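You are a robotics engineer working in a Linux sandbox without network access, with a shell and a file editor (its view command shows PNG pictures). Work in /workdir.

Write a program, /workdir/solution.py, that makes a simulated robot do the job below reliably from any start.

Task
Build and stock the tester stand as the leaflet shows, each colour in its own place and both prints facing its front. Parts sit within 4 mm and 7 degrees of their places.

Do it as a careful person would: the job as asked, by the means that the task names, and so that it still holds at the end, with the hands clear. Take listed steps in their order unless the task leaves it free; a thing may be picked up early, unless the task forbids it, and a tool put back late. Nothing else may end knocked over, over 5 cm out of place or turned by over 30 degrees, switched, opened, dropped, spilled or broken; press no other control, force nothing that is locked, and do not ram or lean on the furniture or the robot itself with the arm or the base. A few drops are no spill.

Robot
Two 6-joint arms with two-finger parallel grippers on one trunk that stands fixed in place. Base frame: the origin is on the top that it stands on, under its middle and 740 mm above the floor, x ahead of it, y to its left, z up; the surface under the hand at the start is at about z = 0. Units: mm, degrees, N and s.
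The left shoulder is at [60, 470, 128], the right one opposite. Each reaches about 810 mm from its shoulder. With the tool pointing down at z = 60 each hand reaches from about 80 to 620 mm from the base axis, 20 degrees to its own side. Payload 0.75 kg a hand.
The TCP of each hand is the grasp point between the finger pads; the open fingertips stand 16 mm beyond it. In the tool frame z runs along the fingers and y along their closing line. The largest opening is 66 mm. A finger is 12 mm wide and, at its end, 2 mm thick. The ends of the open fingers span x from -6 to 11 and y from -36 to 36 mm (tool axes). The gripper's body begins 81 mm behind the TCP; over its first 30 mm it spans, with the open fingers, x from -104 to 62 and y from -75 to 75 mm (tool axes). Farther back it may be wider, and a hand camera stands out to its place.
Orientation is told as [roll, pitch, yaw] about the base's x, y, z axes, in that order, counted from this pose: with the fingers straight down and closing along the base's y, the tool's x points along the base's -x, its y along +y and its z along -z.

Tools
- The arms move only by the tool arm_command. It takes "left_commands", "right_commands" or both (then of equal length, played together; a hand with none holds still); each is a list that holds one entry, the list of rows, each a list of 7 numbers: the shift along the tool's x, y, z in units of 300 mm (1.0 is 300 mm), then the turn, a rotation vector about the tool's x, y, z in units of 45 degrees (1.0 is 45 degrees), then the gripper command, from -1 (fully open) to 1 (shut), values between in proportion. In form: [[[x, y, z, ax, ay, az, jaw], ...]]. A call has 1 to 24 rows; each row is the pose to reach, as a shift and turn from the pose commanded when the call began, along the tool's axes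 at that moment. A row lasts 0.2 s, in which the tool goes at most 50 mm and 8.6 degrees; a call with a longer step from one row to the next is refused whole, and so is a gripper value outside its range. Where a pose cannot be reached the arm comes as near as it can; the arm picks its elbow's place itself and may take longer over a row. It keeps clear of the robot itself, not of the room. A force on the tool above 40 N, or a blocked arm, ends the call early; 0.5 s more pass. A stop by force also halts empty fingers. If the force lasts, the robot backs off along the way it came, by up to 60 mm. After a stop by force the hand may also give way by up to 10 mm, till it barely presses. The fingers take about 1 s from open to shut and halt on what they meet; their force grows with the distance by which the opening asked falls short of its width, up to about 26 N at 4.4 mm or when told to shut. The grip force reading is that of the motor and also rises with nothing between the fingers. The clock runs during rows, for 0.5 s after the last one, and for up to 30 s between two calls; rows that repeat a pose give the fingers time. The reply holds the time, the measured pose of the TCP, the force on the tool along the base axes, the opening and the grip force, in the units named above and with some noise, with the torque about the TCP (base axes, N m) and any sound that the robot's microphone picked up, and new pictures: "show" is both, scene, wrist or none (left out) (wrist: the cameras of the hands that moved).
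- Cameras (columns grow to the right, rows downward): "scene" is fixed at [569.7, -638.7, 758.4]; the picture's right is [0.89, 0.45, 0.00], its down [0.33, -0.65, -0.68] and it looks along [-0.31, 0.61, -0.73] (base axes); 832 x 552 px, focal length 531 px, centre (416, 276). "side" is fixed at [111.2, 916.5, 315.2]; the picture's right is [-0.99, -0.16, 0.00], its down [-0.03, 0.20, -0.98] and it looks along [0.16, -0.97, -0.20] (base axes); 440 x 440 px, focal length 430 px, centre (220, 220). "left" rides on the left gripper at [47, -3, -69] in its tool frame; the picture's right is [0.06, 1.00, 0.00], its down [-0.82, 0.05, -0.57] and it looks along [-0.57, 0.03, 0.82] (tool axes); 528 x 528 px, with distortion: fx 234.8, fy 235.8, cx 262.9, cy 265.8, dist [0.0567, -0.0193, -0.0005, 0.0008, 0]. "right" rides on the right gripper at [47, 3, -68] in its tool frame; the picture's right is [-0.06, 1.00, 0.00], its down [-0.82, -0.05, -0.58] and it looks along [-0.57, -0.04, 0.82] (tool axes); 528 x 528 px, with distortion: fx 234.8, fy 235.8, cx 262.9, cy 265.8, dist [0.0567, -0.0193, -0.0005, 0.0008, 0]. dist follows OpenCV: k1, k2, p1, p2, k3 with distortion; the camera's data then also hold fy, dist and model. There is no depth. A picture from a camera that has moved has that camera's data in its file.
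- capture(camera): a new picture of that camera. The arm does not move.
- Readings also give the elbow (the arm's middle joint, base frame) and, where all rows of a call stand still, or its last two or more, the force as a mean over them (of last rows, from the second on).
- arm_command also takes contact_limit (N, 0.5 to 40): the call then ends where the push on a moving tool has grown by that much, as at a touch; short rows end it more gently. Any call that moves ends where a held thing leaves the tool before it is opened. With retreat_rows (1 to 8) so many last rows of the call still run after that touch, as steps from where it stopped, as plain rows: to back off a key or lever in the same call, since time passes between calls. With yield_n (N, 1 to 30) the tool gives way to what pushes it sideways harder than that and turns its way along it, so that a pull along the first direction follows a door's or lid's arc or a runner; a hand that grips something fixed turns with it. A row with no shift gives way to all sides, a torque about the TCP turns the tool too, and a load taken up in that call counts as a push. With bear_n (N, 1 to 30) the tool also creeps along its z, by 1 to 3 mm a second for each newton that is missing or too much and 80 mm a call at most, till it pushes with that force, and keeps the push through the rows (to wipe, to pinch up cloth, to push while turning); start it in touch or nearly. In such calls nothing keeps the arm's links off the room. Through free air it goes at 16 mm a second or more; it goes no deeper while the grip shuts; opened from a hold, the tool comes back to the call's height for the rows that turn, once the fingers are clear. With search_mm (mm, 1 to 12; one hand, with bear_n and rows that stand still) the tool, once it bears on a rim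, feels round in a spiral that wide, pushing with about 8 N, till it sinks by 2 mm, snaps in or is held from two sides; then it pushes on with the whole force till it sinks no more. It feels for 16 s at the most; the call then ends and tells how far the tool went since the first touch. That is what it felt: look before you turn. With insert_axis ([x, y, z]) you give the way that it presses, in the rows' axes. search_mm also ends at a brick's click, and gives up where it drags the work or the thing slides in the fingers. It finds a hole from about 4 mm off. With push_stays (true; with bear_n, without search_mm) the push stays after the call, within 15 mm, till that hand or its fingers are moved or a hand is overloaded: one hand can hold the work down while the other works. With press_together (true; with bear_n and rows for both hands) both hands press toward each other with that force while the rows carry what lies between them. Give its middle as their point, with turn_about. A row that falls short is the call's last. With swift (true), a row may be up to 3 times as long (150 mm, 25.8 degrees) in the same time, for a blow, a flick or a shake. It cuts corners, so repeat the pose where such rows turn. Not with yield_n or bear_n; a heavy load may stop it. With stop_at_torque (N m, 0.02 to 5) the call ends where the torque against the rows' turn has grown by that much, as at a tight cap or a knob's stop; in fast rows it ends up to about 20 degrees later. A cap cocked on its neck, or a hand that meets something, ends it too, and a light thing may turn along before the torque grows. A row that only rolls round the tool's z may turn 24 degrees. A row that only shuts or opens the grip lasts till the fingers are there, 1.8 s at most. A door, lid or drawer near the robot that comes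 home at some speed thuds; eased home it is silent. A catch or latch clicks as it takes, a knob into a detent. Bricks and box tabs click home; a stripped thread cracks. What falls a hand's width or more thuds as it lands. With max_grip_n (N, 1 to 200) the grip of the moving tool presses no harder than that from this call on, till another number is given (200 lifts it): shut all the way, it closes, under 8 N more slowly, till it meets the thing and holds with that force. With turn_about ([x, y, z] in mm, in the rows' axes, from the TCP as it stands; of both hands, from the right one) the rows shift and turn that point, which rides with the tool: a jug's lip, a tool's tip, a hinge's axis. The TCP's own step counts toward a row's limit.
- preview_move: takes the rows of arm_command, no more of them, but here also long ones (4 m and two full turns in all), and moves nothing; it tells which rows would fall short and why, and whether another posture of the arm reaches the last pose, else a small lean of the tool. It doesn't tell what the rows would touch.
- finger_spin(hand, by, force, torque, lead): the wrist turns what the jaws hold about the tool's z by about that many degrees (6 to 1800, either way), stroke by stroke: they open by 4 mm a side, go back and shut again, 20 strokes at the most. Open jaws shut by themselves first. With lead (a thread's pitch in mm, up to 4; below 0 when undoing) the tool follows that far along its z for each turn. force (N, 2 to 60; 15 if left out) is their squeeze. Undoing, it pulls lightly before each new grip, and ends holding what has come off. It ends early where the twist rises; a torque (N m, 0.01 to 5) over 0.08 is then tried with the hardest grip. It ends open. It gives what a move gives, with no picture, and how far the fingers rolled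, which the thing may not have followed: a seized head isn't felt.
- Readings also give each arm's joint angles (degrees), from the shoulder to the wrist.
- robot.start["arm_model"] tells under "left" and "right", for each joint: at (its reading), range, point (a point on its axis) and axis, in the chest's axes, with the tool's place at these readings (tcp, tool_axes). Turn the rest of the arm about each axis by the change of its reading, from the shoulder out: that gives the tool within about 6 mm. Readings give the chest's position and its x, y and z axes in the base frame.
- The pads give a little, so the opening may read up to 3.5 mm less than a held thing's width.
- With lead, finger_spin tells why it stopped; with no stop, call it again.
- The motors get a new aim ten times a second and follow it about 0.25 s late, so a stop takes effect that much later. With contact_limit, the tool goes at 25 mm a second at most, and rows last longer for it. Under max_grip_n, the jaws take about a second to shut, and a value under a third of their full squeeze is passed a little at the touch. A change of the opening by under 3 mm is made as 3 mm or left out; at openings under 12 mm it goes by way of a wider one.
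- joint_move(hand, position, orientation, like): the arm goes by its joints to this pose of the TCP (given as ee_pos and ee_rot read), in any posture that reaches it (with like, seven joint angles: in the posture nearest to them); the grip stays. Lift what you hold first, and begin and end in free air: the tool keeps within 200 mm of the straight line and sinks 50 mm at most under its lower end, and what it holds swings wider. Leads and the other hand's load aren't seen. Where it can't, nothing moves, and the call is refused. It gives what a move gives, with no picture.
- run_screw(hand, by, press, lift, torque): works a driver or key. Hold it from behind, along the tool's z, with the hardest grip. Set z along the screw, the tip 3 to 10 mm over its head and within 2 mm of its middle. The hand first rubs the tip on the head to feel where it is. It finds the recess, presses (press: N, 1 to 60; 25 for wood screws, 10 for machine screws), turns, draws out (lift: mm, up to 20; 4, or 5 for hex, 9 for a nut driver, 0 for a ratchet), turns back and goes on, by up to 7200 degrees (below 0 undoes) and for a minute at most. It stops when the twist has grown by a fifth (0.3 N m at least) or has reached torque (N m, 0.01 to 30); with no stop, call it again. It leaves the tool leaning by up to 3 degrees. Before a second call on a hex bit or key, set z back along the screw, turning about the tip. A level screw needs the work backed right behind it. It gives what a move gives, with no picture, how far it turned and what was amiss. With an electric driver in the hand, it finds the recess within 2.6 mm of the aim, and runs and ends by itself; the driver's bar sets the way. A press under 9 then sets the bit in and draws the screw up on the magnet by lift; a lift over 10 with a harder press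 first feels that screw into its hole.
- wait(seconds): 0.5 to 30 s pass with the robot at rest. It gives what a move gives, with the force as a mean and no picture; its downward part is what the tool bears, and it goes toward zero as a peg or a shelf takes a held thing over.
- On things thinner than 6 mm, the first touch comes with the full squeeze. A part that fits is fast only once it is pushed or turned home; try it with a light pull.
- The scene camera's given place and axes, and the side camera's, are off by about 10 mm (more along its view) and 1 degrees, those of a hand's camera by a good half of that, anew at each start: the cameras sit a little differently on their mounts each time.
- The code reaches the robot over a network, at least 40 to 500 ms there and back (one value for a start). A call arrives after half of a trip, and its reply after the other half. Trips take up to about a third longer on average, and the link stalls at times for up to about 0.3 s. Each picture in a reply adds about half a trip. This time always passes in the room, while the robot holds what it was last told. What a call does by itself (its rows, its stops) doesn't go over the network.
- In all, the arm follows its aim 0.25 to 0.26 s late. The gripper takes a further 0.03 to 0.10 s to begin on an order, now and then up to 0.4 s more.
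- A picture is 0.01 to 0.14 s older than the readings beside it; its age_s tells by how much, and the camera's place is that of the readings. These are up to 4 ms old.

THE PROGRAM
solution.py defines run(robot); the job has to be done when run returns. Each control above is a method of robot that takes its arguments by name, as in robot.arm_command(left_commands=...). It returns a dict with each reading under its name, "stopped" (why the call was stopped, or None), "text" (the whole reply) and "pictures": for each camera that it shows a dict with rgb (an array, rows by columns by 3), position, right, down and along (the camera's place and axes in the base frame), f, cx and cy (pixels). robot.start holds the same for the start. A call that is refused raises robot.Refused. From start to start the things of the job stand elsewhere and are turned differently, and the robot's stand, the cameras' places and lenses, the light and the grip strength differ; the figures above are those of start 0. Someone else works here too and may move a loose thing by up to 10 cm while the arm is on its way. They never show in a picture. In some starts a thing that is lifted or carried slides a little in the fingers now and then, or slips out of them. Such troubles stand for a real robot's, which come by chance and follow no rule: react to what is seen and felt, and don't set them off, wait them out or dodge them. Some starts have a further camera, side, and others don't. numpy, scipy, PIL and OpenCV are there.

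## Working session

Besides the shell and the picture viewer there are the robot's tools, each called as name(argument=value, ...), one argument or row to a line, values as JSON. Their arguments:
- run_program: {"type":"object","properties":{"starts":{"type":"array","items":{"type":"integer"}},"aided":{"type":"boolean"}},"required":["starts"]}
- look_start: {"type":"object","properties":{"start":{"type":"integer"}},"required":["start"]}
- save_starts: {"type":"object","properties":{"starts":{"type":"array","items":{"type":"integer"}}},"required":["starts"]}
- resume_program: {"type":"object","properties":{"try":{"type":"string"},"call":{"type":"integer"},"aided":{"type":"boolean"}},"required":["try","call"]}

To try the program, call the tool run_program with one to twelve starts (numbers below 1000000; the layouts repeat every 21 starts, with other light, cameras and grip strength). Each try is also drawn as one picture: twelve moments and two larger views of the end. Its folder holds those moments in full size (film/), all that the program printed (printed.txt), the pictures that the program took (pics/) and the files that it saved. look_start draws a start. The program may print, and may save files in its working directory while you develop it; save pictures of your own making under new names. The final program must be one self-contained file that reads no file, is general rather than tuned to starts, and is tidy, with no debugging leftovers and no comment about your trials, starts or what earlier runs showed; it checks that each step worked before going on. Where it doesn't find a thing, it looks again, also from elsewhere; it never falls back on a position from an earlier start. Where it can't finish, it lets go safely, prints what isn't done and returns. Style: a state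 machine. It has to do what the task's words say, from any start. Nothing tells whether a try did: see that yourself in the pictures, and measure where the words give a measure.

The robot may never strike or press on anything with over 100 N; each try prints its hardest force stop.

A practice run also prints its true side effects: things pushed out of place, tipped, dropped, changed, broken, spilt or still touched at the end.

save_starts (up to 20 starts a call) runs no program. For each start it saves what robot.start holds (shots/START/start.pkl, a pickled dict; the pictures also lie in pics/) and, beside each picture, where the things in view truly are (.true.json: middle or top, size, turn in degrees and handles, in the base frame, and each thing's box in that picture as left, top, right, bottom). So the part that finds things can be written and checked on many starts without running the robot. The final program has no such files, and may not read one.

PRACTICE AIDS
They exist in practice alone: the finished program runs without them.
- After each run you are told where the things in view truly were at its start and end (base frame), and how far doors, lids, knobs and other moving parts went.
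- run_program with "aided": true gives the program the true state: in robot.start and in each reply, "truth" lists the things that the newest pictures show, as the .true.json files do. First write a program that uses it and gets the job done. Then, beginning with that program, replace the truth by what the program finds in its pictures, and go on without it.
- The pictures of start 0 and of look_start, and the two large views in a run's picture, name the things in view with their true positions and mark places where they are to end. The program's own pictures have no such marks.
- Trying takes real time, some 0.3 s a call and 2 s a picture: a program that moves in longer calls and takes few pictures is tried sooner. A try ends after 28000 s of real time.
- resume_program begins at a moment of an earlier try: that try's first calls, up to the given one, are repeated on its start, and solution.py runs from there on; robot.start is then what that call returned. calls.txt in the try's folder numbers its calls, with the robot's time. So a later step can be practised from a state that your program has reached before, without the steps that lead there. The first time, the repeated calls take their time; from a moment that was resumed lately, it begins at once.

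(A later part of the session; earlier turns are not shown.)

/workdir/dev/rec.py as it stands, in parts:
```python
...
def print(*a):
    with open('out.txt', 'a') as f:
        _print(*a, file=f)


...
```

run_program(
  starts=[232,233,234,235,236,237,238,239,240,241,242,243],
)

```text
start 232: the program ran to its end; ended at 1122 s after 466 calls; force stops 0; side effects: none; picture: runs/049_start232/film.png
truly, at the start (base frame, mm): tester plinth middle [275.0, 40.0, 11.0], turned -13.0 degrees; side panel middle [166.0, 340.0, 38.0], turned -90.0 degrees; side panel middle [166.0, 260.0, 38.0], turned -90.0 degrees; header card middle [331.0, 300.0, 72.0], turned -90.0 degrees; front strip middle [256.0, 300.0, 22.0], turned -90.0 degrees; lipstick deck middle [361.0, -197.0, 17.0], turned -89.0 degrees; beige lipstick middle [188.0, -279.0, 37.0], turned 98.0 degrees; pink lipstick middle [278.0, -224.0, 37.0], turned -51.0 degrees; orange lipstick middle [227.0, -307.0, 37.0], turned 58.0 degrees; red lipstick middle [103.0, 58.0, 37.0], turned 70.0 degrees; purple lipstick middle [71.0, -131.0, 37.0], turned -102.0 degrees; brown lipstick middle [162.0, -88.0, 37.0], turned 88.0 degrees; green balm pot middle [454.0, -348.0, 14.0], turned 123.0 degrees; yellow balm pot middle [141.0, -186.0, 14.0], turned -1.0 degrees; blue balm pot middle [309.0, -386.0, 14.0], turned -37.0 degrees; wooden rest middle [361.0, -197.0, 7.0], turned -89.0 degrees
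truly, at the end (base frame, mm): tester plinth middle [276.0, 41.0, 11.0], turned -13.0 degrees; side panel middle [381.0, 35.0, 40.0], turned -13.0 degrees; side panel middle [179.0, 83.0, 40.0], turned 167.0 degrees; header card middle [291.0, 103.0, 74.0], turned -13.0 degrees; front strip middle [261.0, -25.0, 30.0], turned -13.0 degrees; lipstick deck middle [280.0, 59.0, 65.0], turned -14.0 degrees; beige lipstick middle [205.0, 77.0, 54.0], turned -103.0 degrees; pink lipstick middle [236.0, 70.0, 54.0], turned -13.0 degrees; orange lipstick middle [266.0, 63.0, 54.0], turned -104.0 degrees; red lipstick middle [295.0, 54.0, 54.0], turned 166.0 degrees; purple lipstick middle [326.0, 48.0, 54.0], turned 76.0 degrees; brown lipstick middle [356.0, 40.0, 54.0], turned 167.0 degrees; green balm pot middle [201.0, 21.0, 30.0], turned -175.0 degrees; yellow balm pot middle [268.0, 5.0, 30.0], turned 1.0 degrees; blue balm pot middle [334.0, -11.0, 30.0], turned 25.0 degrees; round overcap middle [268.0, 582.0, 15.0], turned -90.0 degrees
The tester stand is built and stocked.

start 233: the program ran to its end; ended at 1030 s after 462 calls; force stops 0; side effects: none; picture: runs/049_start233/film.png
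truly, at the start (base frame, mm): tester plinth middle [329.0, 58.0, 11.0], turned -94.0 degrees; side panel middle [266.0, 340.0, 38.0], turned -90.0 degrees; side panel middle [266.0, 260.0, 38.0], turned -90.0 degrees; header card middle [431.0, 300.0, 72.0], turned -90.0 degrees; front strip middle [356.0, 300.0, 22.0], turned -90.0 degrees; lipstick deck middle [438.0, -210.0, 17.0], turned -91.0 degrees; beige lipstick middle [442.0, 26.0, 37.0], turned -160.0 degrees; pink lipstick middle [143.0, 142.0, 37.0], turned 25.0 degrees; orange lipstick middle [215.0, 165.0, 37.0], turned 22.0 degrees; red lipstick middle [477.0, 148.0, 37.0], turned 103.0 degrees; purple lipstick middle [286.0, -135.0, 37.0], turned 88.0 degrees; brown lipstick middle [159.0, 40.0, 37.0], turned -118.0 degrees; green balm pot middle [304.0, -327.0, 14.0], turned -167.0 degrees; yellow balm pot middle [515.0, -366.0, 14.0], turned 15.0 degrees; blue balm pot middle [293.0, -396.0, 14.0], turned -65.0 degrees; wooden rest middle [438.0, -210.0, 7.0], turned -91.0 degrees
truly, at the end (base frame, mm): tester plinth middle [329.0, 56.0, 11.0], turned -94.0 degrees; side panel middle [354.0, 159.0, 40.0], turned -94.0 degrees; side panel middle [340.0, -49.0, 40.0], turned 86.0 degrees; header card middle [393.0, 52.0, 74.0], turned -94.0 degrees; front strip middle [261.0, 60.0, 30.0], turned -94.0 degrees; lipstick deck middle [347.0, 55.0, 65.0], turned 86.0 degrees; beige lipstick middle [353.0, 132.0, 54.0], turned -4.0 degrees; pink lipstick middle [351.0, 101.0, 54.0], turned 86.0 degrees; orange lipstick middle [348.0, 71.0, 54.0], turned 86.0 degrees; red lipstick middle [347.0, 39.0, 54.0], turned 86.0 degrees; purple lipstick middle [344.0, 9.0, 54.0], turned 86.0 degrees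; brown lipstick middle [342.0, -23.0, 54.0], turned -4.0 degrees; green balm pot middle [296.0, 127.0, 30.0], turned 70.0 degrees; yellow balm pot middle [292.0, 58.0, 30.0], turned -4.0 degrees; blue balm pot middle [287.0, -10.0, 30.0], turned -158.0 degrees; round overcap middle [256.0, 577.0, 15.0], turned -90.0 degrees
The tester stand is built and stocked.

start 234: the program ran to its end; ended at 1143 s after 506 calls; force stops 0; side effects: none; picture: runs/049_start234/film.png
truly, at the start (base frame, mm): tester plinth middle [360.0, -1.0, 11.0], turned -19.0 degrees; side panel middle [266.0, 290.0, 38.0], turned -90.0 degrees; side panel middle [266.0, 210.0, 38.0], turned -90.0 degrees; header card middle [431.0, 250.0, 72.0], turned -90.0 degrees; front strip middle [356.0, 250.0, 22.0], turned -90.0 degrees; lipstick deck middle [454.0, -267.0, 17.0], turned -85.0 degrees; beige lipstick middle [345.0, -189.0, 37.0], turned -158.0 degrees; pink lipstick middle [298.0, -274.0, 37.0], turned -11.0 degrees; orange lipstick middle [238.0, -468.0, 37.0], turned -129.0 degrees; red lipstick middle [174.0, 37.0, 37.0], turned -169.0 degrees; purple lipstick middle [294.0, -156.0, 37.0], turned 98.0 degrees; brown lipstick middle [119.0, -155.0, 37.0], turned -173.0 degrees; green balm pot middle [550.0, -425.0, 14.0], turned -110.0 degrees; yellow balm pot middle [288.0, -220.0, 14.0], turned 116.0 degrees; blue balm pot middle [241.0, -317.0, 14.0], turned -65.0 degrees; wooden rest middle [454.0, -267.0, 7.0], turned -85.0 degrees
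truly, at the end (base frame, mm): tester plinth middle [361.0, -1.0, 11.0], turned -20.0 degrees; side panel middle [269.0, 51.0, 40.0], turned -20.0 degrees; side panel middle [464.0, -20.0, 40.0], turned -20.0 degrees; header card middle [381.0, 57.0, 74.0], turned -20.0 degrees; front strip middle [338.0, -65.0, 30.0], turned -20.0 degrees; lipstick deck middle [367.0, 15.0, 65.0], turned -20.0 degrees; beige lipstick middle [294.0, 42.0, 54.0], turned -110.0 degrees; pink lipstick middle [324.0, 32.0, 54.0], turned 160.0 degrees; orange lipstick middle [353.0, 21.0, 54.0], turned -20.0 degrees; red lipstick middle [382.0, 10.0, 54.0], turned -110.0 degrees; purple lipstick middle [411.0, 0.0, 54.0], turned 160.0 degrees; brown lipstick middle [440.0, -11.0, 54.0], turned -109.0 degrees; green balm pot middle [284.0, -13.0, 30.0], turned 20.0 degrees; yellow balm pot middle [348.0, -36.0, 30.0], turned 170.0 degrees; blue balm pot middle [412.0, -59.0, 30.0], turned 50.0 degrees; round overcap middle [256.0, 527.0, 15.0], turned -90.0 degrees
insert: the header card has not found its slot
The tester stand is built and stocked.

start 235: the program ran to its end; ended at 1097 s after 469 calls; force stops 0; side effects: none; picture: runs/049_start235/film.png
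truly, at the start (base frame, mm): tester plinth middle [161.0, 20.0, 11.0], turned 82.0 degrees; side panel middle [216.0, 340.0, 38.0], turned -90.0 degrees; side panel middle [216.0, 260.0, 38.0], turned -90.0 degrees; header card middle [381.0, 300.0, 72.0], turned -90.0 degrees; front strip middle [306.0, 300.0, 22.0], turned -90.0 degrees; lipstick deck middle [375.0, -210.0, 17.0], turned -88.0 degrees; beige lipstick middle [488.0, -399.0, 37.0], turned 58.0 degrees; pink lipstick middle [160.0, -195.0, 37.0], turned -90.0 degrees; orange lipstick middle [299.0, 32.0, 37.0], turned 29.0 degrees; red lipstick middle [178.0, -241.0, 37.0], turned -101.0 degrees; purple lipstick middle [159.0, -337.0, 37.0], turned 145.0 degrees; brown lipstick middle [300.0, -149.0, 37.0], turned 28.0 degrees; green balm pot middle [58.0, -190.0, 14.0], turned 25.0 degrees; yellow balm pot middle [317.0, -405.0, 14.0], turned -136.0 degrees; blue balm pot middle [280.0, -258.0, 14.0], turned 106.0 degrees; leaflet middle [574.0, 24.0, 133.0], turned -87.0 degrees
truly, at the end (base frame, mm): tester plinth middle [161.0, 21.0, 11.0], turned 82.0 degrees; side panel middle [157.0, 127.0, 40.0], turned -98.0 degrees; side panel middle [129.0, -79.0, 40.0], turned 82.0 degrees; header card middle [97.0, 29.0, 74.0], turned 82.0 degrees; front strip middle [228.0, 11.0, 30.0], turned 82.0 degrees; lipstick deck middle [143.0, 24.0, 65.0], turned -98.0 degrees; beige lipstick middle [132.0, -54.0, 54.0], turned 172.0 degrees; pink lipstick middle [135.0, -23.0, 54.0], turned 172.0 degrees; orange lipstick middle [141.0, 8.0, 54.0], turned 82.0 degrees; red lipstick middle [145.0, 39.0, 54.0], turned 172.0 degrees; purple lipstick middle [149.0, 71.0, 54.0], turned -98.0 degrees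; brown lipstick middle [154.0, 101.0, 54.0], turned 82.0 degrees; green balm pot middle [189.0, -51.0, 30.0], turned -144.0 degrees; yellow balm pot middle [199.0, 16.0, 30.0], turned -69.0 degrees; blue balm pot middle [208.0, 84.0, 30.0], turned 98.0 degrees; round overcap middle [374.0, 581.0, 15.0], turned -90.0 degrees
The tester stand is built and stocked.

start 236: the program ran to its end; ended at 1105 s after 492 calls; force stops 0; side effects: none; picture: runs/049_start236/film.png
truly, at the start (base frame, mm): tester plinth middle [311.0, -60.0, 11.0], turned -90.0 degrees; side panel middle [266.0, 240.0, 38.0], turned -90.0 degrees; side panel middle [266.0, 160.0, 38.0], turned -90.0 degrees; header card middle [431.0, 200.0, 72.0], turned -90.0 degrees; front strip middle [356.0, 200.0, 22.0], turned -90.0 degrees; lipstick deck middle [375.0, -333.0, 17.0], turned -95.0 degrees; beige lipstick middle [214.0, -206.0, 37.0], turned -44.0 degrees; pink lipstick middle [114.0, -195.0, 37.0], turned -171.0 degrees; orange lipstick middle [443.0, -135.0, 37.0], turned 106.0 degrees; red lipstick middle [262.0, -207.0, 37.0], turned -162.0 degrees; purple lipstick middle [430.0, -88.0, 37.0], turned 154.0 degrees; brown lipstick middle [533.0, -419.0, 37.0], turned -178.0 degrees; green balm pot middle [364.0, -527.0, 14.0], turned 20.0 degrees; yellow balm pot middle [214.0, -411.0, 14.0], turned -77.0 degrees; blue balm pot middle [283.0, -280.0, 14.0], turned -173.0 degrees; wooden rest middle [375.0, -333.0, 7.0], turned -95.0 degrees
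truly, at the end (base frame, mm): tester plinth middle [311.0, -60.0, 11.0], turned -90.0 degrees; side panel middle [328.0, 44.0, 40.0], turned -90.0 degrees; side panel middle [330.0, -164.0, 40.0], turned 90.0 degrees; header card middle [375.0, -60.0, 74.0], turned -90.0 degrees; front strip middle [243.0, -60.0, 30.0], turned -90.0 degrees; lipstick deck middle [330.0, -60.0, 65.0], turned -90.0 degrees; beige lipstick middle [329.0, 18.0, 54.0], turned 0.0 degrees; pink lipstick middle [328.0, -14.0, 54.0], turned -90.0 degrees; orange lipstick middle [329.0, -45.0, 54.0], turned -90.0 degrees; red lipstick middle [329.0, -76.0, 54.0], turned -90.0 degrees; purple lipstick middle [330.0, -106.0, 54.0], turned 90.0 degrees; brown lipstick middle [330.0, -137.0, 54.0], turned -180.0 degrees; green balm pot middle [273.0, 7.0, 30.0], turned -56.0 degrees; yellow balm pot middle [274.0, -60.0, 30.0], turned 88.0 degrees; blue balm pot middle [274.0, -128.0, 30.0], turned 52.0 degrees; gold pump middle [265.0, 560.0, 51.0], turned -90.0 degrees
The tester stand is built and stocked.

start 237: the program ran to its end; ended at 1139 s after 495 calls; force stops 0; side effects: none; picture: runs/049_start237/film.png
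truly, at the start (base frame, mm): tester plinth middle [308.0, -66.0, 11.0], turned -86.0 degrees; side panel middle [266.0, 240.0, 38.0], turned -90.0 degrees; side panel middle [266.0, 160.0, 38.0], turned -90.0 degrees; header card middle [431.0, 200.0, 72.0], turned -90.0 degrees; front strip middle [356.0, 200.0, 22.0], turned -90.0 degrees; lipstick deck middle [450.0, -330.0, 17.0], turned -86.0 degrees; beige lipstick middle [452.0, 7.0, 37.0], turned 70.0 degrees; pink lipstick middle [261.0, -401.0, 37.0], turned -177.0 degrees; orange lipstick middle [201.0, -409.0, 37.0], turned -147.0 degrees; red lipstick middle [373.0, -216.0, 37.0], turned 22.0 degrees; purple lipstick middle [100.0, -216.0, 37.0], turned -4.0 degrees; brown lipstick middle [150.0, -21.0, 37.0], turned 15.0 degrees; green balm pot middle [470.0, -75.0, 14.0], turned 171.0 degrees; yellow balm pot middle [173.0, -181.0, 14.0], turned 28.0 degrees; blue balm pot middle [258.0, -260.0, 14.0], turned 130.0 degrees; wooden rest middle [450.0, -330.0, 7.0], turned -86.0 degrees
truly, at the end (base frame, mm): tester plinth middle [308.0, -64.0, 11.0], turned -86.0 degrees; side panel middle [318.0, 41.0, 40.0], turned -86.0 degrees; side panel middle [333.0, -166.0, 40.0], turned 94.0 degrees; header card middle [372.0, -60.0, 74.0], turned -86.0 degrees; front strip middle [240.0, -69.0, 30.0], turned -86.0 degrees; lipstick deck middle [325.0, -63.0, 65.0], turned 94.0 degrees; beige lipstick middle [320.0, 14.0, 54.0], turned 94.0 degrees; pink lipstick middle [322.0, -16.0, 54.0], turned 4.0 degrees; orange lipstick middle [324.0, -47.0, 54.0], turned 4.0 degrees; red lipstick middle [326.0, -78.0, 54.0], turned 94.0 degrees; purple lipstick middle [329.0, -109.0, 54.0], turned -86.0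 degrees; brown lipstick middle [331.0, -140.0, 54.0], turned 4.0 degrees; green balm pot middle [266.0, 2.0, 30.0], turned 101.0 degrees; yellow balm pot middle [270.0, -66.0, 30.0], turned 92.0 degrees; blue balm pot middle [275.0, -134.0, 30.0], turned -76.0 degrees; gold pump middle [265.0, 560.0, 51.0], turned -90.0 degrees
The tester stand is built and stocked.

start 238: the program ran to its end; ended at 1086 s after 469 calls; force stops 0; side effects: none; picture: runs/049_start238/film.png
truly, at the start (base frame, mm): tester plinth middle [237.0, 27.0, 11.0], turned 119.0 degrees; side panel middle [266.0, 340.0, 38.0], turned -90.0 degrees; side panel middle [266.0, 260.0, 38.0], turned -90.0 degrees; header card middle [431.0, 300.0, 72.0], turned -90.0 degrees; front strip middle [356.0, 300.0, 22.0], turned -90.0 degrees; lipstick deck middle [451.0, -195.0, 17.0], turned -90.0 degrees; beige lipstick middle [317.0, -391.0, 37.0], turned 50.0 degrees; pink lipstick middle [198.0, -280.0, 37.0], turned -10.0 degrees; orange lipstick middle [222.0, -170.0, 37.0], turned 59.0 degrees; red lipstick middle [395.0, -78.0, 37.0], turned 105.0 degrees; purple lipstick middle [194.0, -228.0, 37.0], turned 94.0 degrees; brown lipstick middle [281.0, -282.0, 37.0], turned 97.0 degrees; green balm pot middle [295.0, -225.0, 14.0], turned -38.0 degrees; yellow balm pot middle [109.0, -246.0, 14.0], turned -104.0 degrees; blue balm pot middle [524.0, -304.0, 14.0], turned 12.0 degrees; wooden rest middle [451.0, -195.0, 7.0], turned -90.0 degrees
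truly, at the end (base frame, mm): tester plinth middle [237.0, 25.0, 11.0], turned 120.0 degrees; side panel middle [170.0, 106.0, 40.0], turned -60.0 degrees; side panel middle [273.0, -75.0, 40.0], turned -60.0 degrees; header card middle [179.0, -8.0, 74.0], turned 120.0 degrees; front strip middle [297.0, 58.0, 30.0], turned 120.0 degrees; lipstick deck middle [222.0, 16.0, 65.0], turned -60.0 degrees; beige lipstick middle [261.0, -51.0, 54.0], turned 120.0 degrees; pink lipstick middle [245.0, -23.0, 54.0], turned -60.0 degrees; orange lipstick middle [229.0, 3.0, 54.0], turned 30.0 degrees; red lipstick middle [214.0, 30.0, 54.0], turned 30.0 degrees; purple lipstick middle [199.0, 57.0, 54.0], turned 30.0 degrees; brown lipstick middle [184.0, 84.0, 54.0], turned -150.0 degrees; green balm pot middle [303.0, -15.0, 30.0], turned 22.0 degrees; yellow balm pot middle [270.0, 44.0, 30.0], turned -71.0 degrees; blue balm pot middle [237.0, 103.0, 30.0], turned 42.0 degrees; round overcap middle [256.0, 577.0, 15.0], turned -90.0 degrees
The tester stand is built and stocked.

start 239: the program ran to its end; ended at 1081 s after 492 calls; force stops 0; side effects: none; picture: runs/049_start239/film.png
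truly, at the start (base frame, mm): tester plinth middle [360.0, -19.0, 11.0], turned -13.0 degrees; side panel middle [266.0, 240.0, 38.0], turned -90.0 degrees; side panel middle [266.0, 160.0, 38.0], turned -90.0 degrees; header card middle [431.0, 200.0, 72.0], turned -90.0 degrees; front strip middle [356.0, 200.0, 22.0], turned -90.0 degrees; lipstick deck middle [451.0, -295.0, 17.0], turned -90.0 degrees; beige lipstick middle [288.0, -309.0, 37.0], turned 93.0 degrees; pink lipstick middle [154.0, -132.0, 37.0], turned 80.0 degrees; orange lipstick middle [533.0, -313.0, 37.0], turned 81.0 degrees; red lipstick middle [141.0, -259.0, 37.0], turned 66.0 degrees; purple lipstick middle [329.0, -379.0, 37.0], turned 140.0 degrees; brown lipstick middle [283.0, -150.0, 37.0], turned 56.0 degrees; green balm pot middle [459.0, -485.0, 14.0], turned -5.0 degrees; yellow balm pot middle [180.0, -360.0, 14.0], turned 3.0 degrees; blue balm pot middle [344.0, -218.0, 14.0], turned 144.0 degrees; wooden rest middle [451.0, -295.0, 7.0], turned -90.0 degrees
truly, at the end (base frame, mm): tester plinth middle [361.0, -16.0, 11.0], turned -13.0 degrees; side panel middle [263.0, 24.0, 40.0], turned -13.0 degrees; side panel middle [466.0, -21.0, 40.0], turned -13.0 degrees; header card middle [374.0, 47.0, 74.0], turned -13.0 degrees; front strip middle [346.0, -83.0, 30.0], turned -13.0 degrees; lipstick deck middle [365.0, 2.0, 65.0], turned -13.0 degrees; beige lipstick middle [290.0, 19.0, 54.0], turned -13.0 degrees; pink lipstick middle [319.0, 11.0, 54.0], turned 167.0 degrees; orange lipstick middle [351.0, 6.0, 54.0], turned 77.0 degrees; red lipstick middle [381.0, -1.0, 54.0], turned -13.0 degrees; purple lipstick middle [411.0, -8.0, 54.0], turned -13.0 degrees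; brown lipstick middle [441.0, -15.0, 54.0], turned 77.0 degrees; green balm pot middle [287.0, -38.0, 30.0], turned 163.0 degrees; yellow balm pot middle [353.0, -53.0, 30.0], turned 66.0 degrees; blue balm pot middle [419.0, -67.0, 30.0], turned 57.0 degrees; gold pump middle [265.0, 560.0, 51.0], turned -90.0 degrees
The tester stand is built and stocked.

start 240: the program ran to its end; ended at 1180 s after 520 calls; force stops 0; side effects: none; picture: runs/049_start240/film.png
truly, at the start (base frame, mm): tester plinth middle [221.0, 67.0, 11.0], turned 16.0 degrees; side panel middle [166.0, 340.0, 38.0], turned -90.0 degrees; side panel middle [166.0, 260.0, 38.0], turned -90.0 degrees; header card middle [331.0, 300.0, 72.0], turned -90.0 degrees; front strip middle [256.0, 300.0, 22.0], turned -90.0 degrees; lipstick deck middle [365.0, -192.0, 17.0], turned -85.0 degrees; beige lipstick middle [205.0, -274.0, 37.0], turned -5.0 degrees; pink lipstick middle [0.0, -270.0, 37.0], turned 155.0 degrees; orange lipstick middle [384.0, -344.0, 37.0], turned -16.0 degrees; red lipstick middle [394.0, 49.0, 37.0], turned -32.0 degrees; purple lipstick middle [263.0, -298.0, 37.0], turned -108.0 degrees; brown lipstick middle [64.0, -101.0, 37.0], turned 166.0 degrees; green balm pot middle [202.0, -412.0, 14.0], turned 109.0 degrees; yellow balm pot middle [132.0, -163.0, 14.0], turned -40.0 degrees; blue balm pot middle [36.0, -196.0, 14.0], turned -80.0 degrees; leaflet middle [527.0, 40.0, 133.0], turned -90.0 degrees
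truly, at the end (base frame, mm): tester plinth middle [221.0, 69.0, 11.0], turned 16.0 degrees; side panel middle [316.0, 114.0, 40.0], turned 16.0 degrees; side panel middle [116.0, 58.0, 40.0], turned 16.0 degrees; header card middle [204.0, 130.0, 74.0], turned 16.0 degrees; front strip middle [240.0, 3.0, 30.0], turned 16.0 degrees; lipstick deck middle [217.0, 86.0, 65.0], turned -165.0 degrees; beige lipstick middle [142.0, 66.0, 54.0], turned -165.0 degrees; pink lipstick middle [171.0, 73.0, 54.0], turned -75.0 degrees; orange lipstick middle [201.0, 82.0, 54.0], turned -165.0 degrees; red lipstick middle [232.0, 90.0, 54.0], turned -74.0 degrees; purple lipstick middle [262.0, 99.0, 54.0], turned 105.0 degrees; brown lipstick middle [291.0, 107.0, 54.0], turned 16.0 degrees; green balm pot middle [166.0, 15.0, 30.0], turned 5.0 degrees; yellow balm pot middle [232.0, 32.0, 30.0], turned 51.0 degrees; blue balm pot middle [297.0, 51.0, 30.0], turned -80.0 degrees; round overcap middle [268.0, 582.0, 15.0], turned -90.0 degrees
The tester stand is built and stocked.

start 241: the program ran to its end; ended at 1209 s after 495 calls; force stops 0; side effects: none; picture: runs/049_start241/film.png
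truly, at the start (base frame, mm): tester plinth middle [320.0, 59.0, 11.0], turned -91.0 degrees; side panel middle [266.0, 340.0, 38.0], turned -90.0 degrees; side panel middle [266.0, 260.0, 38.0], turned -90.0 degrees; header card middle [431.0, 300.0, 72.0], turned -90.0 degrees; front strip middle [356.0, 300.0, 22.0], turned -90.0 degrees; lipstick deck middle [451.0, -193.0, 17.0], turned -80.0 degrees; beige lipstick middle [319.0, -158.0, 37.0], turned -42.0 degrees; pink lipstick middle [149.0, -163.0, 37.0], turned -39.0 degrees; orange lipstick middle [439.0, -34.0, 37.0], turned -50.0 degrees; red lipstick middle [230.0, -158.0, 37.0], turned 22.0 degrees; purple lipstick middle [156.0, -218.0, 37.0], turned -13.0 degrees; brown lipstick middle [314.0, -100.0, 37.0], turned 74.0 degrees; green balm pot middle [350.0, -235.0, 14.0], turned 16.0 degrees; yellow balm pot middle [269.0, -297.0, 14.0], turned 131.0 degrees; blue balm pot middle [486.0, -375.0, 14.0], turned 146.0 degrees; wooden rest middle [451.0, -193.0, 7.0], turned -80.0 degrees
truly, at the end (base frame, mm): tester plinth middle [321.0, 60.0, 11.0], turned -90.0 degrees; side panel middle [340.0, 164.0, 40.0], turned -90.0 degrees; side panel middle [338.0, -44.0, 40.0], turned 90.0 degrees; header card middle [385.0, 61.0, 74.0], turned -90.0 degrees; front strip middle [253.0, 61.0, 30.0], turned -90.0 degrees; lipstick deck middle [339.0, 61.0, 65.0], turned -90.0 degrees; beige lipstick middle [340.0, 138.0, 54.0], turned -91.0 degrees; pink lipstick middle [339.0, 107.0, 54.0], turned -1.0 degrees; orange lipstick middle [339.0, 75.0, 54.0], turned -90.0 degrees; red lipstick middle [338.0, 45.0, 54.0], turned -91.0 degrees; purple lipstick middle [338.0, 15.0, 54.0], turned -1.0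 degrees; brown lipstick middle [339.0, -16.0, 54.0], turned 180.0 degrees; green balm pot middle [283.0, 129.0, 30.0], turned -129.0 degrees; yellow balm pot middle [283.0, 61.0, 30.0], turned 76.0 degrees; blue balm pot middle [283.0, -7.0, 30.0], turned -122.0 degrees; round overcap middle [256.0, 577.0, 15.0], turned -90.0 degrees
approach: the green balm pot is not where it was
The tester stand is built and stocked.

start 242: the program ran to its end; ended at 1295 s after 487 calls; force stops 0; side effects: none; picture: runs/049_start242/film.png
truly, at the start (base frame, mm): tester plinth middle [271.0, 98.0, 11.0], turned -4.0 degrees; side panel middle [166.0, 340.0, 38.0], turned -90.0 degrees; side panel middle [166.0, 260.0, 38.0], turned -90.0 degrees; header card middle [331.0, 300.0, 72.0], turned -90.0 degrees; front strip middle [256.0, 300.0, 22.0], turned -90.0 degrees; lipstick deck middle [357.0, -201.0, 17.0], turned -88.0 degrees; beige lipstick middle [63.0, -103.0, 37.0], turned 139.0 degrees; pink lipstick middle [201.0, -348.0, 37.0], turned 129.0 degrees; orange lipstick middle [309.0, -42.0, 37.0], turned 156.0 degrees; red lipstick middle [224.0, -15.0, 37.0], turned 20.0 degrees; purple lipstick middle [251.0, -344.0, 37.0], turned -175.0 degrees; brown lipstick middle [163.0, -236.0, 37.0], turned -75.0 degrees; green balm pot middle [176.0, -182.0, 14.0], turned -96.0 degrees; yellow balm pot middle [-21.0, -240.0, 14.0], turned 53.0 degrees; blue balm pot middle [148.0, -301.0, 14.0], turned -80.0 degrees; wooden rest middle [357.0, -201.0, 7.0], turned -88.0 degrees
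truly, at the end (base frame, mm): tester plinth middle [274.0, 96.0, 11.0], turned -5.0 degrees; side panel middle [172.0, 122.0, 40.0], turned -5.0 degrees; side panel middle [379.0, 105.0, 40.0], turned -5.0 degrees; header card middle [280.0, 158.0, 74.0], turned -5.0 degrees; front strip middle [269.0, 28.0, 30.0], turned -5.0 degrees; lipstick deck middle [276.0, 113.0, 65.0], turned 175.0 degrees; beige lipstick middle [199.0, 120.0, 54.0], turned 175.0 degrees; pink lipstick middle [229.0, 118.0, 54.0], turned 175.0 degrees; orange lipstick middle [261.0, 115.0, 54.0], turned 85.0 degrees; red lipstick middle [292.0, 112.0, 54.0], turned -5.0 degrees; purple lipstick middle [323.0, 109.0, 54.0], turned -5.0 degrees; brown lipstick middle [353.0, 107.0, 54.0], turned -5.0 degrees; green balm pot middle [204.0, 64.0, 30.0], turned -86.0 degrees; yellow balm pot middle [271.0, 58.0, 30.0], turned 33.0 degrees; blue balm pot middle [339.0, 53.0, 30.0], turned 80.0 degrees; round overcap middle [268.0, 582.0, 15.0], turned -90.0 degrees
The tester stand is built and stocked.

start 243: the program ran to its end; ended at 1195 s after 487 calls; force stops 0; side effects: none; picture: runs/049_start243/film.png
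truly, at the start (base frame, mm): tester plinth middle [257.0, 34.0, 11.0], turned 14.0 degrees; side panel middle [266.0, 340.0, 38.0], turned -90.0 degrees; side panel middle [266.0, 260.0, 38.0], turned -90.0 degrees; header card middle [431.0, 300.0, 72.0], turned -90.0 degrees; front strip middle [356.0, 300.0, 22.0], turned -90.0 degrees; lipstick deck middle [466.0, -207.0, 17.0], turned -90.0 degrees; beige lipstick middle [510.0, -375.0, 37.0], turned 20.0 degrees; pink lipstick middle [366.0, -156.0, 37.0], turned -55.0 degrees; orange lipstick middle [249.0, -198.0, 37.0], turned 44.0 degrees; red lipstick middle [336.0, 190.0, 37.0], turned 150.0 degrees; purple lipstick middle [293.0, -231.0, 37.0], turned 50.0 degrees; brown lipstick middle [139.0, -116.0, 37.0], turned 44.0 degrees; green balm pot middle [473.0, 15.0, 14.0], turned 57.0 degrees; yellow balm pot middle [108.0, -240.0, 14.0], turned -72.0 degrees; blue balm pot middle [308.0, -378.0, 14.0], turned 137.0 degrees; wooden rest middle [466.0, -207.0, 7.0], turned -90.0 degrees
truly, at the end (base frame, mm): tester plinth middle [258.0, 34.0, 11.0], turned 14.0 degrees; side panel middle [152.0, 26.0, 40.0], turned 14.0 degrees; side panel middle [354.0, 77.0, 40.0], turned 14.0 degrees; header card middle [242.0, 96.0, 74.0], turned 14.0 degrees; front strip middle [275.0, -32.0, 30.0], turned 14.0 degrees; lipstick deck middle [254.0, 51.0, 65.0], turned 14.0 degrees; beige lipstick middle [179.0, 33.0, 54.0], turned 104.0 degrees; pink lipstick middle [208.0, 40.0, 54.0], turned 14.0 degrees; orange lipstick middle [238.0, 48.0, 54.0], turned 14.0 degrees; red lipstick middle [269.0, 54.0, 54.0], turned 104.0 degrees; purple lipstick middle [299.0, 64.0, 54.0], turned 14.0 degrees; brown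 lipstick middle [330.0, 70.0, 54.0], turned 104.0 degrees; green balm pot middle [201.0, -19.0, 30.0], turned 101.0 degrees; yellow balm pot middle [268.0, -2.0, 30.0], turned 46.0 degrees; blue balm pot middle [334.0, 14.0, 30.0], turned -45.0 degrees; round overcap middle [256.0, 577.0, 15.0], turned -90.0 degrees
The tester stand is built and stocked.
```

```bash
cd /workdir; cat dev/score.py | head -30; ls runs/049_start234; cat runs/049_start234/printed.txt | cut -c1-200 | head; sed -n 876,892p solution.py; grep -n "def kit" -A16 solution.py
```

```text
import sys,glob,re
for d in sorted(glob.glob('/workdir/runs/%s_start*'%sys.argv[1]),key=lambda d:int(d.split('start')[1])):
    try: L=open(d+'/out.txt').read().splitlines()
    except Exception: print(d,'no out');continue
    ev=[l for l in L if l and not l.startswith((' ','==','survey call','search call'))]
    print(d.split('/')[-1],'|',' | '.join(e[:90] for e in ev[:14]))
calls.txt
film
film.png
pics
printed.txt
solution.py
insert: the header card has not found its slot
The tester stand is built and stocked.
# Plinth frame: origin under its middle, x along the lipstick row, -y toward its front.
# Every part has its origin in the middle of its underside and the plinth's axes when it is in its place.

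PLINTH_TOP = 22.0
ROW_Y, HEADER_Y, STRIP_Y, POT_Y, PANEL_X = 18.0, 64.0, -68.0, -38.0, 104.0
LIPSTICK_X, POT_X = np.arange(6) * 31 - 77.5, np.array([-68.0, 0, 68])
SLOT_FLOOR, STRIP_FLOOR, LIPSTICK_FLOOR, POT_FLOOR, DECK_LEVEL, DECK_TOP = 6.0, 12.0, 17.0, 16.0, 62.0, 68.0
PLINTH_BLOCK = block(232, 154, 0, PLINTH_TOP)

PLINTH_RIM = rim_edges(0, 0, 232, 154, PLINTH_TOP, WHITE, is_hole=False)
PLINTH_SLOTS = np.vstack([rim_edges(0, y, 171, 4.6, PLINTH_TOP - 1.3, WHITE) for y in (HEADER_Y, STRIP_Y)]
                         + [rim_edges(x, ROW_Y, 6.6, 56.8, PLINTH_TOP - 1.3, WHITE) for x in (-PANEL_X, PANEL_X)])
PLINTH_POCKETS = np.vstack([rim_edges(x, ROW_Y, 21.8, 21.8, PLINTH_TOP - 1.3, WHITE, 0.3) for x in LIPSTICK_X]
                           + [circle_edges(x, POT_Y, 20.8, PLINTH_TOP - 1.3, WHITE, 0.3) for x in POT_X])
DECK_HOLES = np.vstack([rim_edges(x, 0, 20.2, 20.2, 4.7, RED, 0.6) for x in LIPSTICK_X]
                       + [rim_edges(x, 0, 7.2, 21.2, 4.7, RED, 0.6) for x in (-PANEL_X, PANEL_X)])

1214:def kit(lipstick_colours, pot_colours):
1215-    """The parts in the order of the leaflet's steps."""
1216-    return [Part("first side panel", PANEL, seat=shift(-PANEL_X, ROW_Y, SLOT_FLOOR)),
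1217-            Part("second side panel", PANEL, seat=shift(PANEL_X, ROW_Y, SLOT_FLOOR)),
1218-            Part("lipstick deck", DECK, seat=shift(0, ROW_Y, DECK_LEVEL)),
1219-            *(Part(colour + " lipstick", LIPSTICK, colour=colour, seat=shift(x, ROW_Y, LIPSTICK_FLOOR))
1220-              for colour, x in zip(lipstick_colours, LIPSTICK_X)),
1221-            *(Part(colour + " balm pot", POT, colour=colour, seat=shift(x, POT_Y, POT_FLOOR))
1222-              for colour, x in zip(pot_colours, POT_X)),
1223-            Part("header card", HEADER, seat=shift(0, HEADER_Y, SLOT_FLOOR)),
1224-            Part("front strip", STRIP, seat=shift(0, STRIP_Y, STRIP_FLOOR))]
1225-
1226-
1227-def group_edges(eye, base_edges, members, shown):
1228-    """The edges of a base and of the shown parts on it that the parts, given with their poses on it, leave in sight."""
1229-    groups = [(None, base_edges)] + [(part, placed_edges(part.edges(apply(inv(place), eye)), place))
1230-                                     for part, place in members if part.kind in shown]
```

View /workdir/runs/049_start234/film.png

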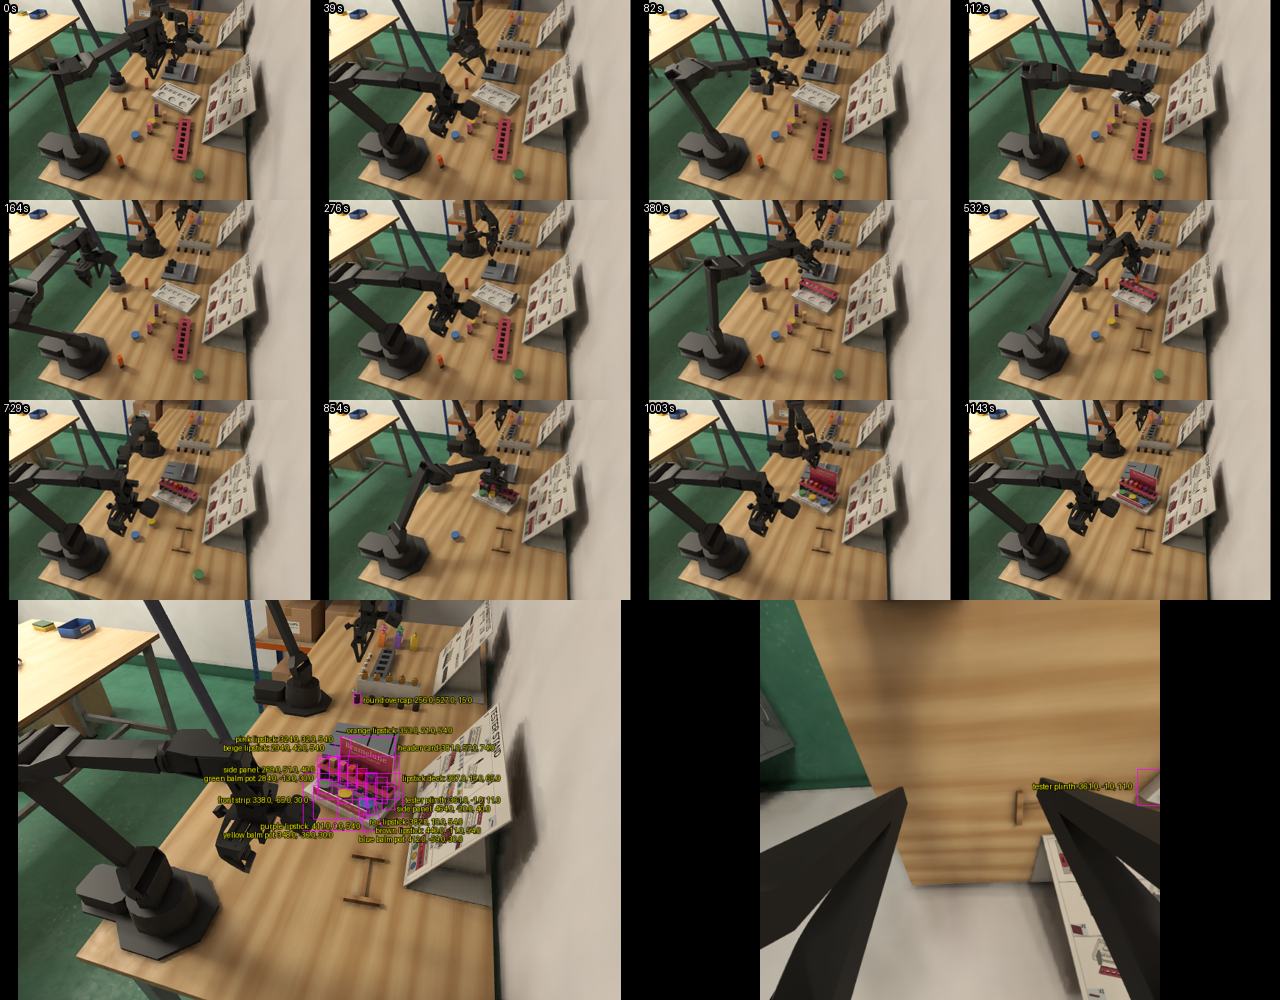

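```bash
cd /workdir; cat > dev/measure.py <<'E'
import sys,numpy as np
# each line: start, then x y yaw of plinth, panel, panel, header, strip, deck, 6 lipsticks, then x y of 3 pots
seats=[None,None,(0,64),(0,-68),(0,18)]+[(x,18) for x in np.arange(6)*31-77.5]+[(x,-38) for x in(-68,0,68)]
sym=[180,180,360,360,180]+[90]*6+[None]*3
for line in sys.stdin:
    k,*g=[np.array(s.split(),float) for s in line.split(';')];p=g[0];c,s=np.cos(np.radians(p[2])),np.sin(np.radians(p[2]));e=[];a=[]
    for t,seat,m in zip(g[1:],seats,sym):
        d=t[:2]-p[:2];l=np.array([c*d[0]+s*d[1],-s*d[0]+c*d[1]]);seat=seat or (104*np.sign(l[0]),18);e.append(np.hypot(*(l-seat)))
        if m: a.append(abs((t[2]-p[2]+m/2)%m-m/2))
    print(int(k[0]),len(e),'worst mm %.1f (item %d)  worst deg %.0f'%(max(e),np.argmax(e),max(a)))
E
python3 dev/measure.py <<'E'
232;276 41 -13;381 35 -13;179 83 167;291 103 -13;261 -25 -13;280 59 -14;205 77 -103;236 70 -13;266 63 -104;295 54 166;326 48 76;356 40 167;201 21;268 5;334 -11
233;329 56 -94;354 159 -94;340 -49 86;393 52 -94;261 60 -94;347 55 86;353 132 -4;351 101 86;348 71 86;347 39 86;344 9 86;342 -23 -4;296 127;292 58;287 -10
234;361 -1 -20;269 51 -20;464 -20 -20;381 57 -20;338 -65 -20;367 15 -20;294 42 -110;324 32 160;353 21 -20;382 10 -110;411 0 160;440 -11 -109;284 -13;348 -36;412 -59
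235;161 21 82;157 127 -98;129 -79 82;97 29 82;228 11 82;143 24 -98;132 -54 172;135 -23 172;141 8 82;145 39 172;149 71 -98;154 101 82;189 -51;199 16;208 84
236;311 -60 -90;328 44 -90;330 -164 90;375 -60 -90;243 -60 -90;330 -60 -90;329 18 0;328 -14 -90;329 -45 -90;329 -76 -90;330 -106 90;330 -137 -180;273 7;274 -60;274 -128
237;308 -64 -86;318 41 -86;333 -166 94;372 -60 -86;240 -69 -86;325 -63 94;320 14 94;322 -16 4;324 -47 4;326 -78 94;329 -109 -86;331 -140 4;266 2;270 -66;275 -134
238;237 25 120;170 106 -60;273 -75 -60;179 -8 120;297 58 120;222 16 -60;261 -51 120;245 -23 -60;229 3 30;214 30 30;199 57 30;184 84 -150;303 -15;270 44;237 103
239;361 -16 -13;263 24 -13;466 -21 -13;374 47 -13;346 -83 -13;365 2 -13;290 19 -13;319 11 167;351 6 77;381 -1 -13;411 -8 -13;441 -15 77;287 -38;353 -53;419 -67
240;221 69 16;316 114 16;116 58 16;204 130 16;240 3 16;217 86 -165;142 66 -165;171 73 -75;201 82 -165;232 90 -74;262 99 105;291 107 16;166 15;232 32;297 51
241;321 60 -90;340 164 -90;338 -44 90;385 61 -90;253 61 -90;339 61 -90;340 138 -91;339 107 -1;339 75 -90;338 45 -91;338 15 -1;339 -16 180;283 129;283 61;283 -7
242;274 96 -5;172 122 -5;379 105 -5;280 158 -5;269 28 -5;276 113 175;199 120 175;229 118 175;261 115 85;292 112 -5;323 109 -5;353 107 -5;204 64;271 58;339 53
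243;258 34 14;152 26 14;354 77 14;242 96 14;275 -32 14;254 51 14;179 33 104;208 40 14;238 48 14;269 54 104;299 64 14;330 70 104;201 -19;268 -2;334 14
E
cp solution.py dev/final_049.py
```

```text
232 14 worst mm 1.7 (item 11)  worst deg 1
233 14 worst mm 1.2 (item 8)  worst deg 0
234 14 worst mm 2.9 (item 2)  worst deg 1
235 14 worst mm 1.8 (item 6)  worst deg 0
236 14 worst mm 1.1 (item 6)  worst deg 0
237 14 worst mm 1.1 (item 8)  worst deg 0
238 14 worst mm 2.8 (item 2)  worst deg 0
239 14 worst mm 1.5 (item 2)  worst deg 0
240 14 worst mm 1.3 (item 11)  worst deg 1
241 14 worst mm 1.8 (item 9)  worst deg 1
242 14 worst mm 1.8 (item 2)  worst deg 0
243 14 worst mm 1.3 (item 9)  worst deg 0
```

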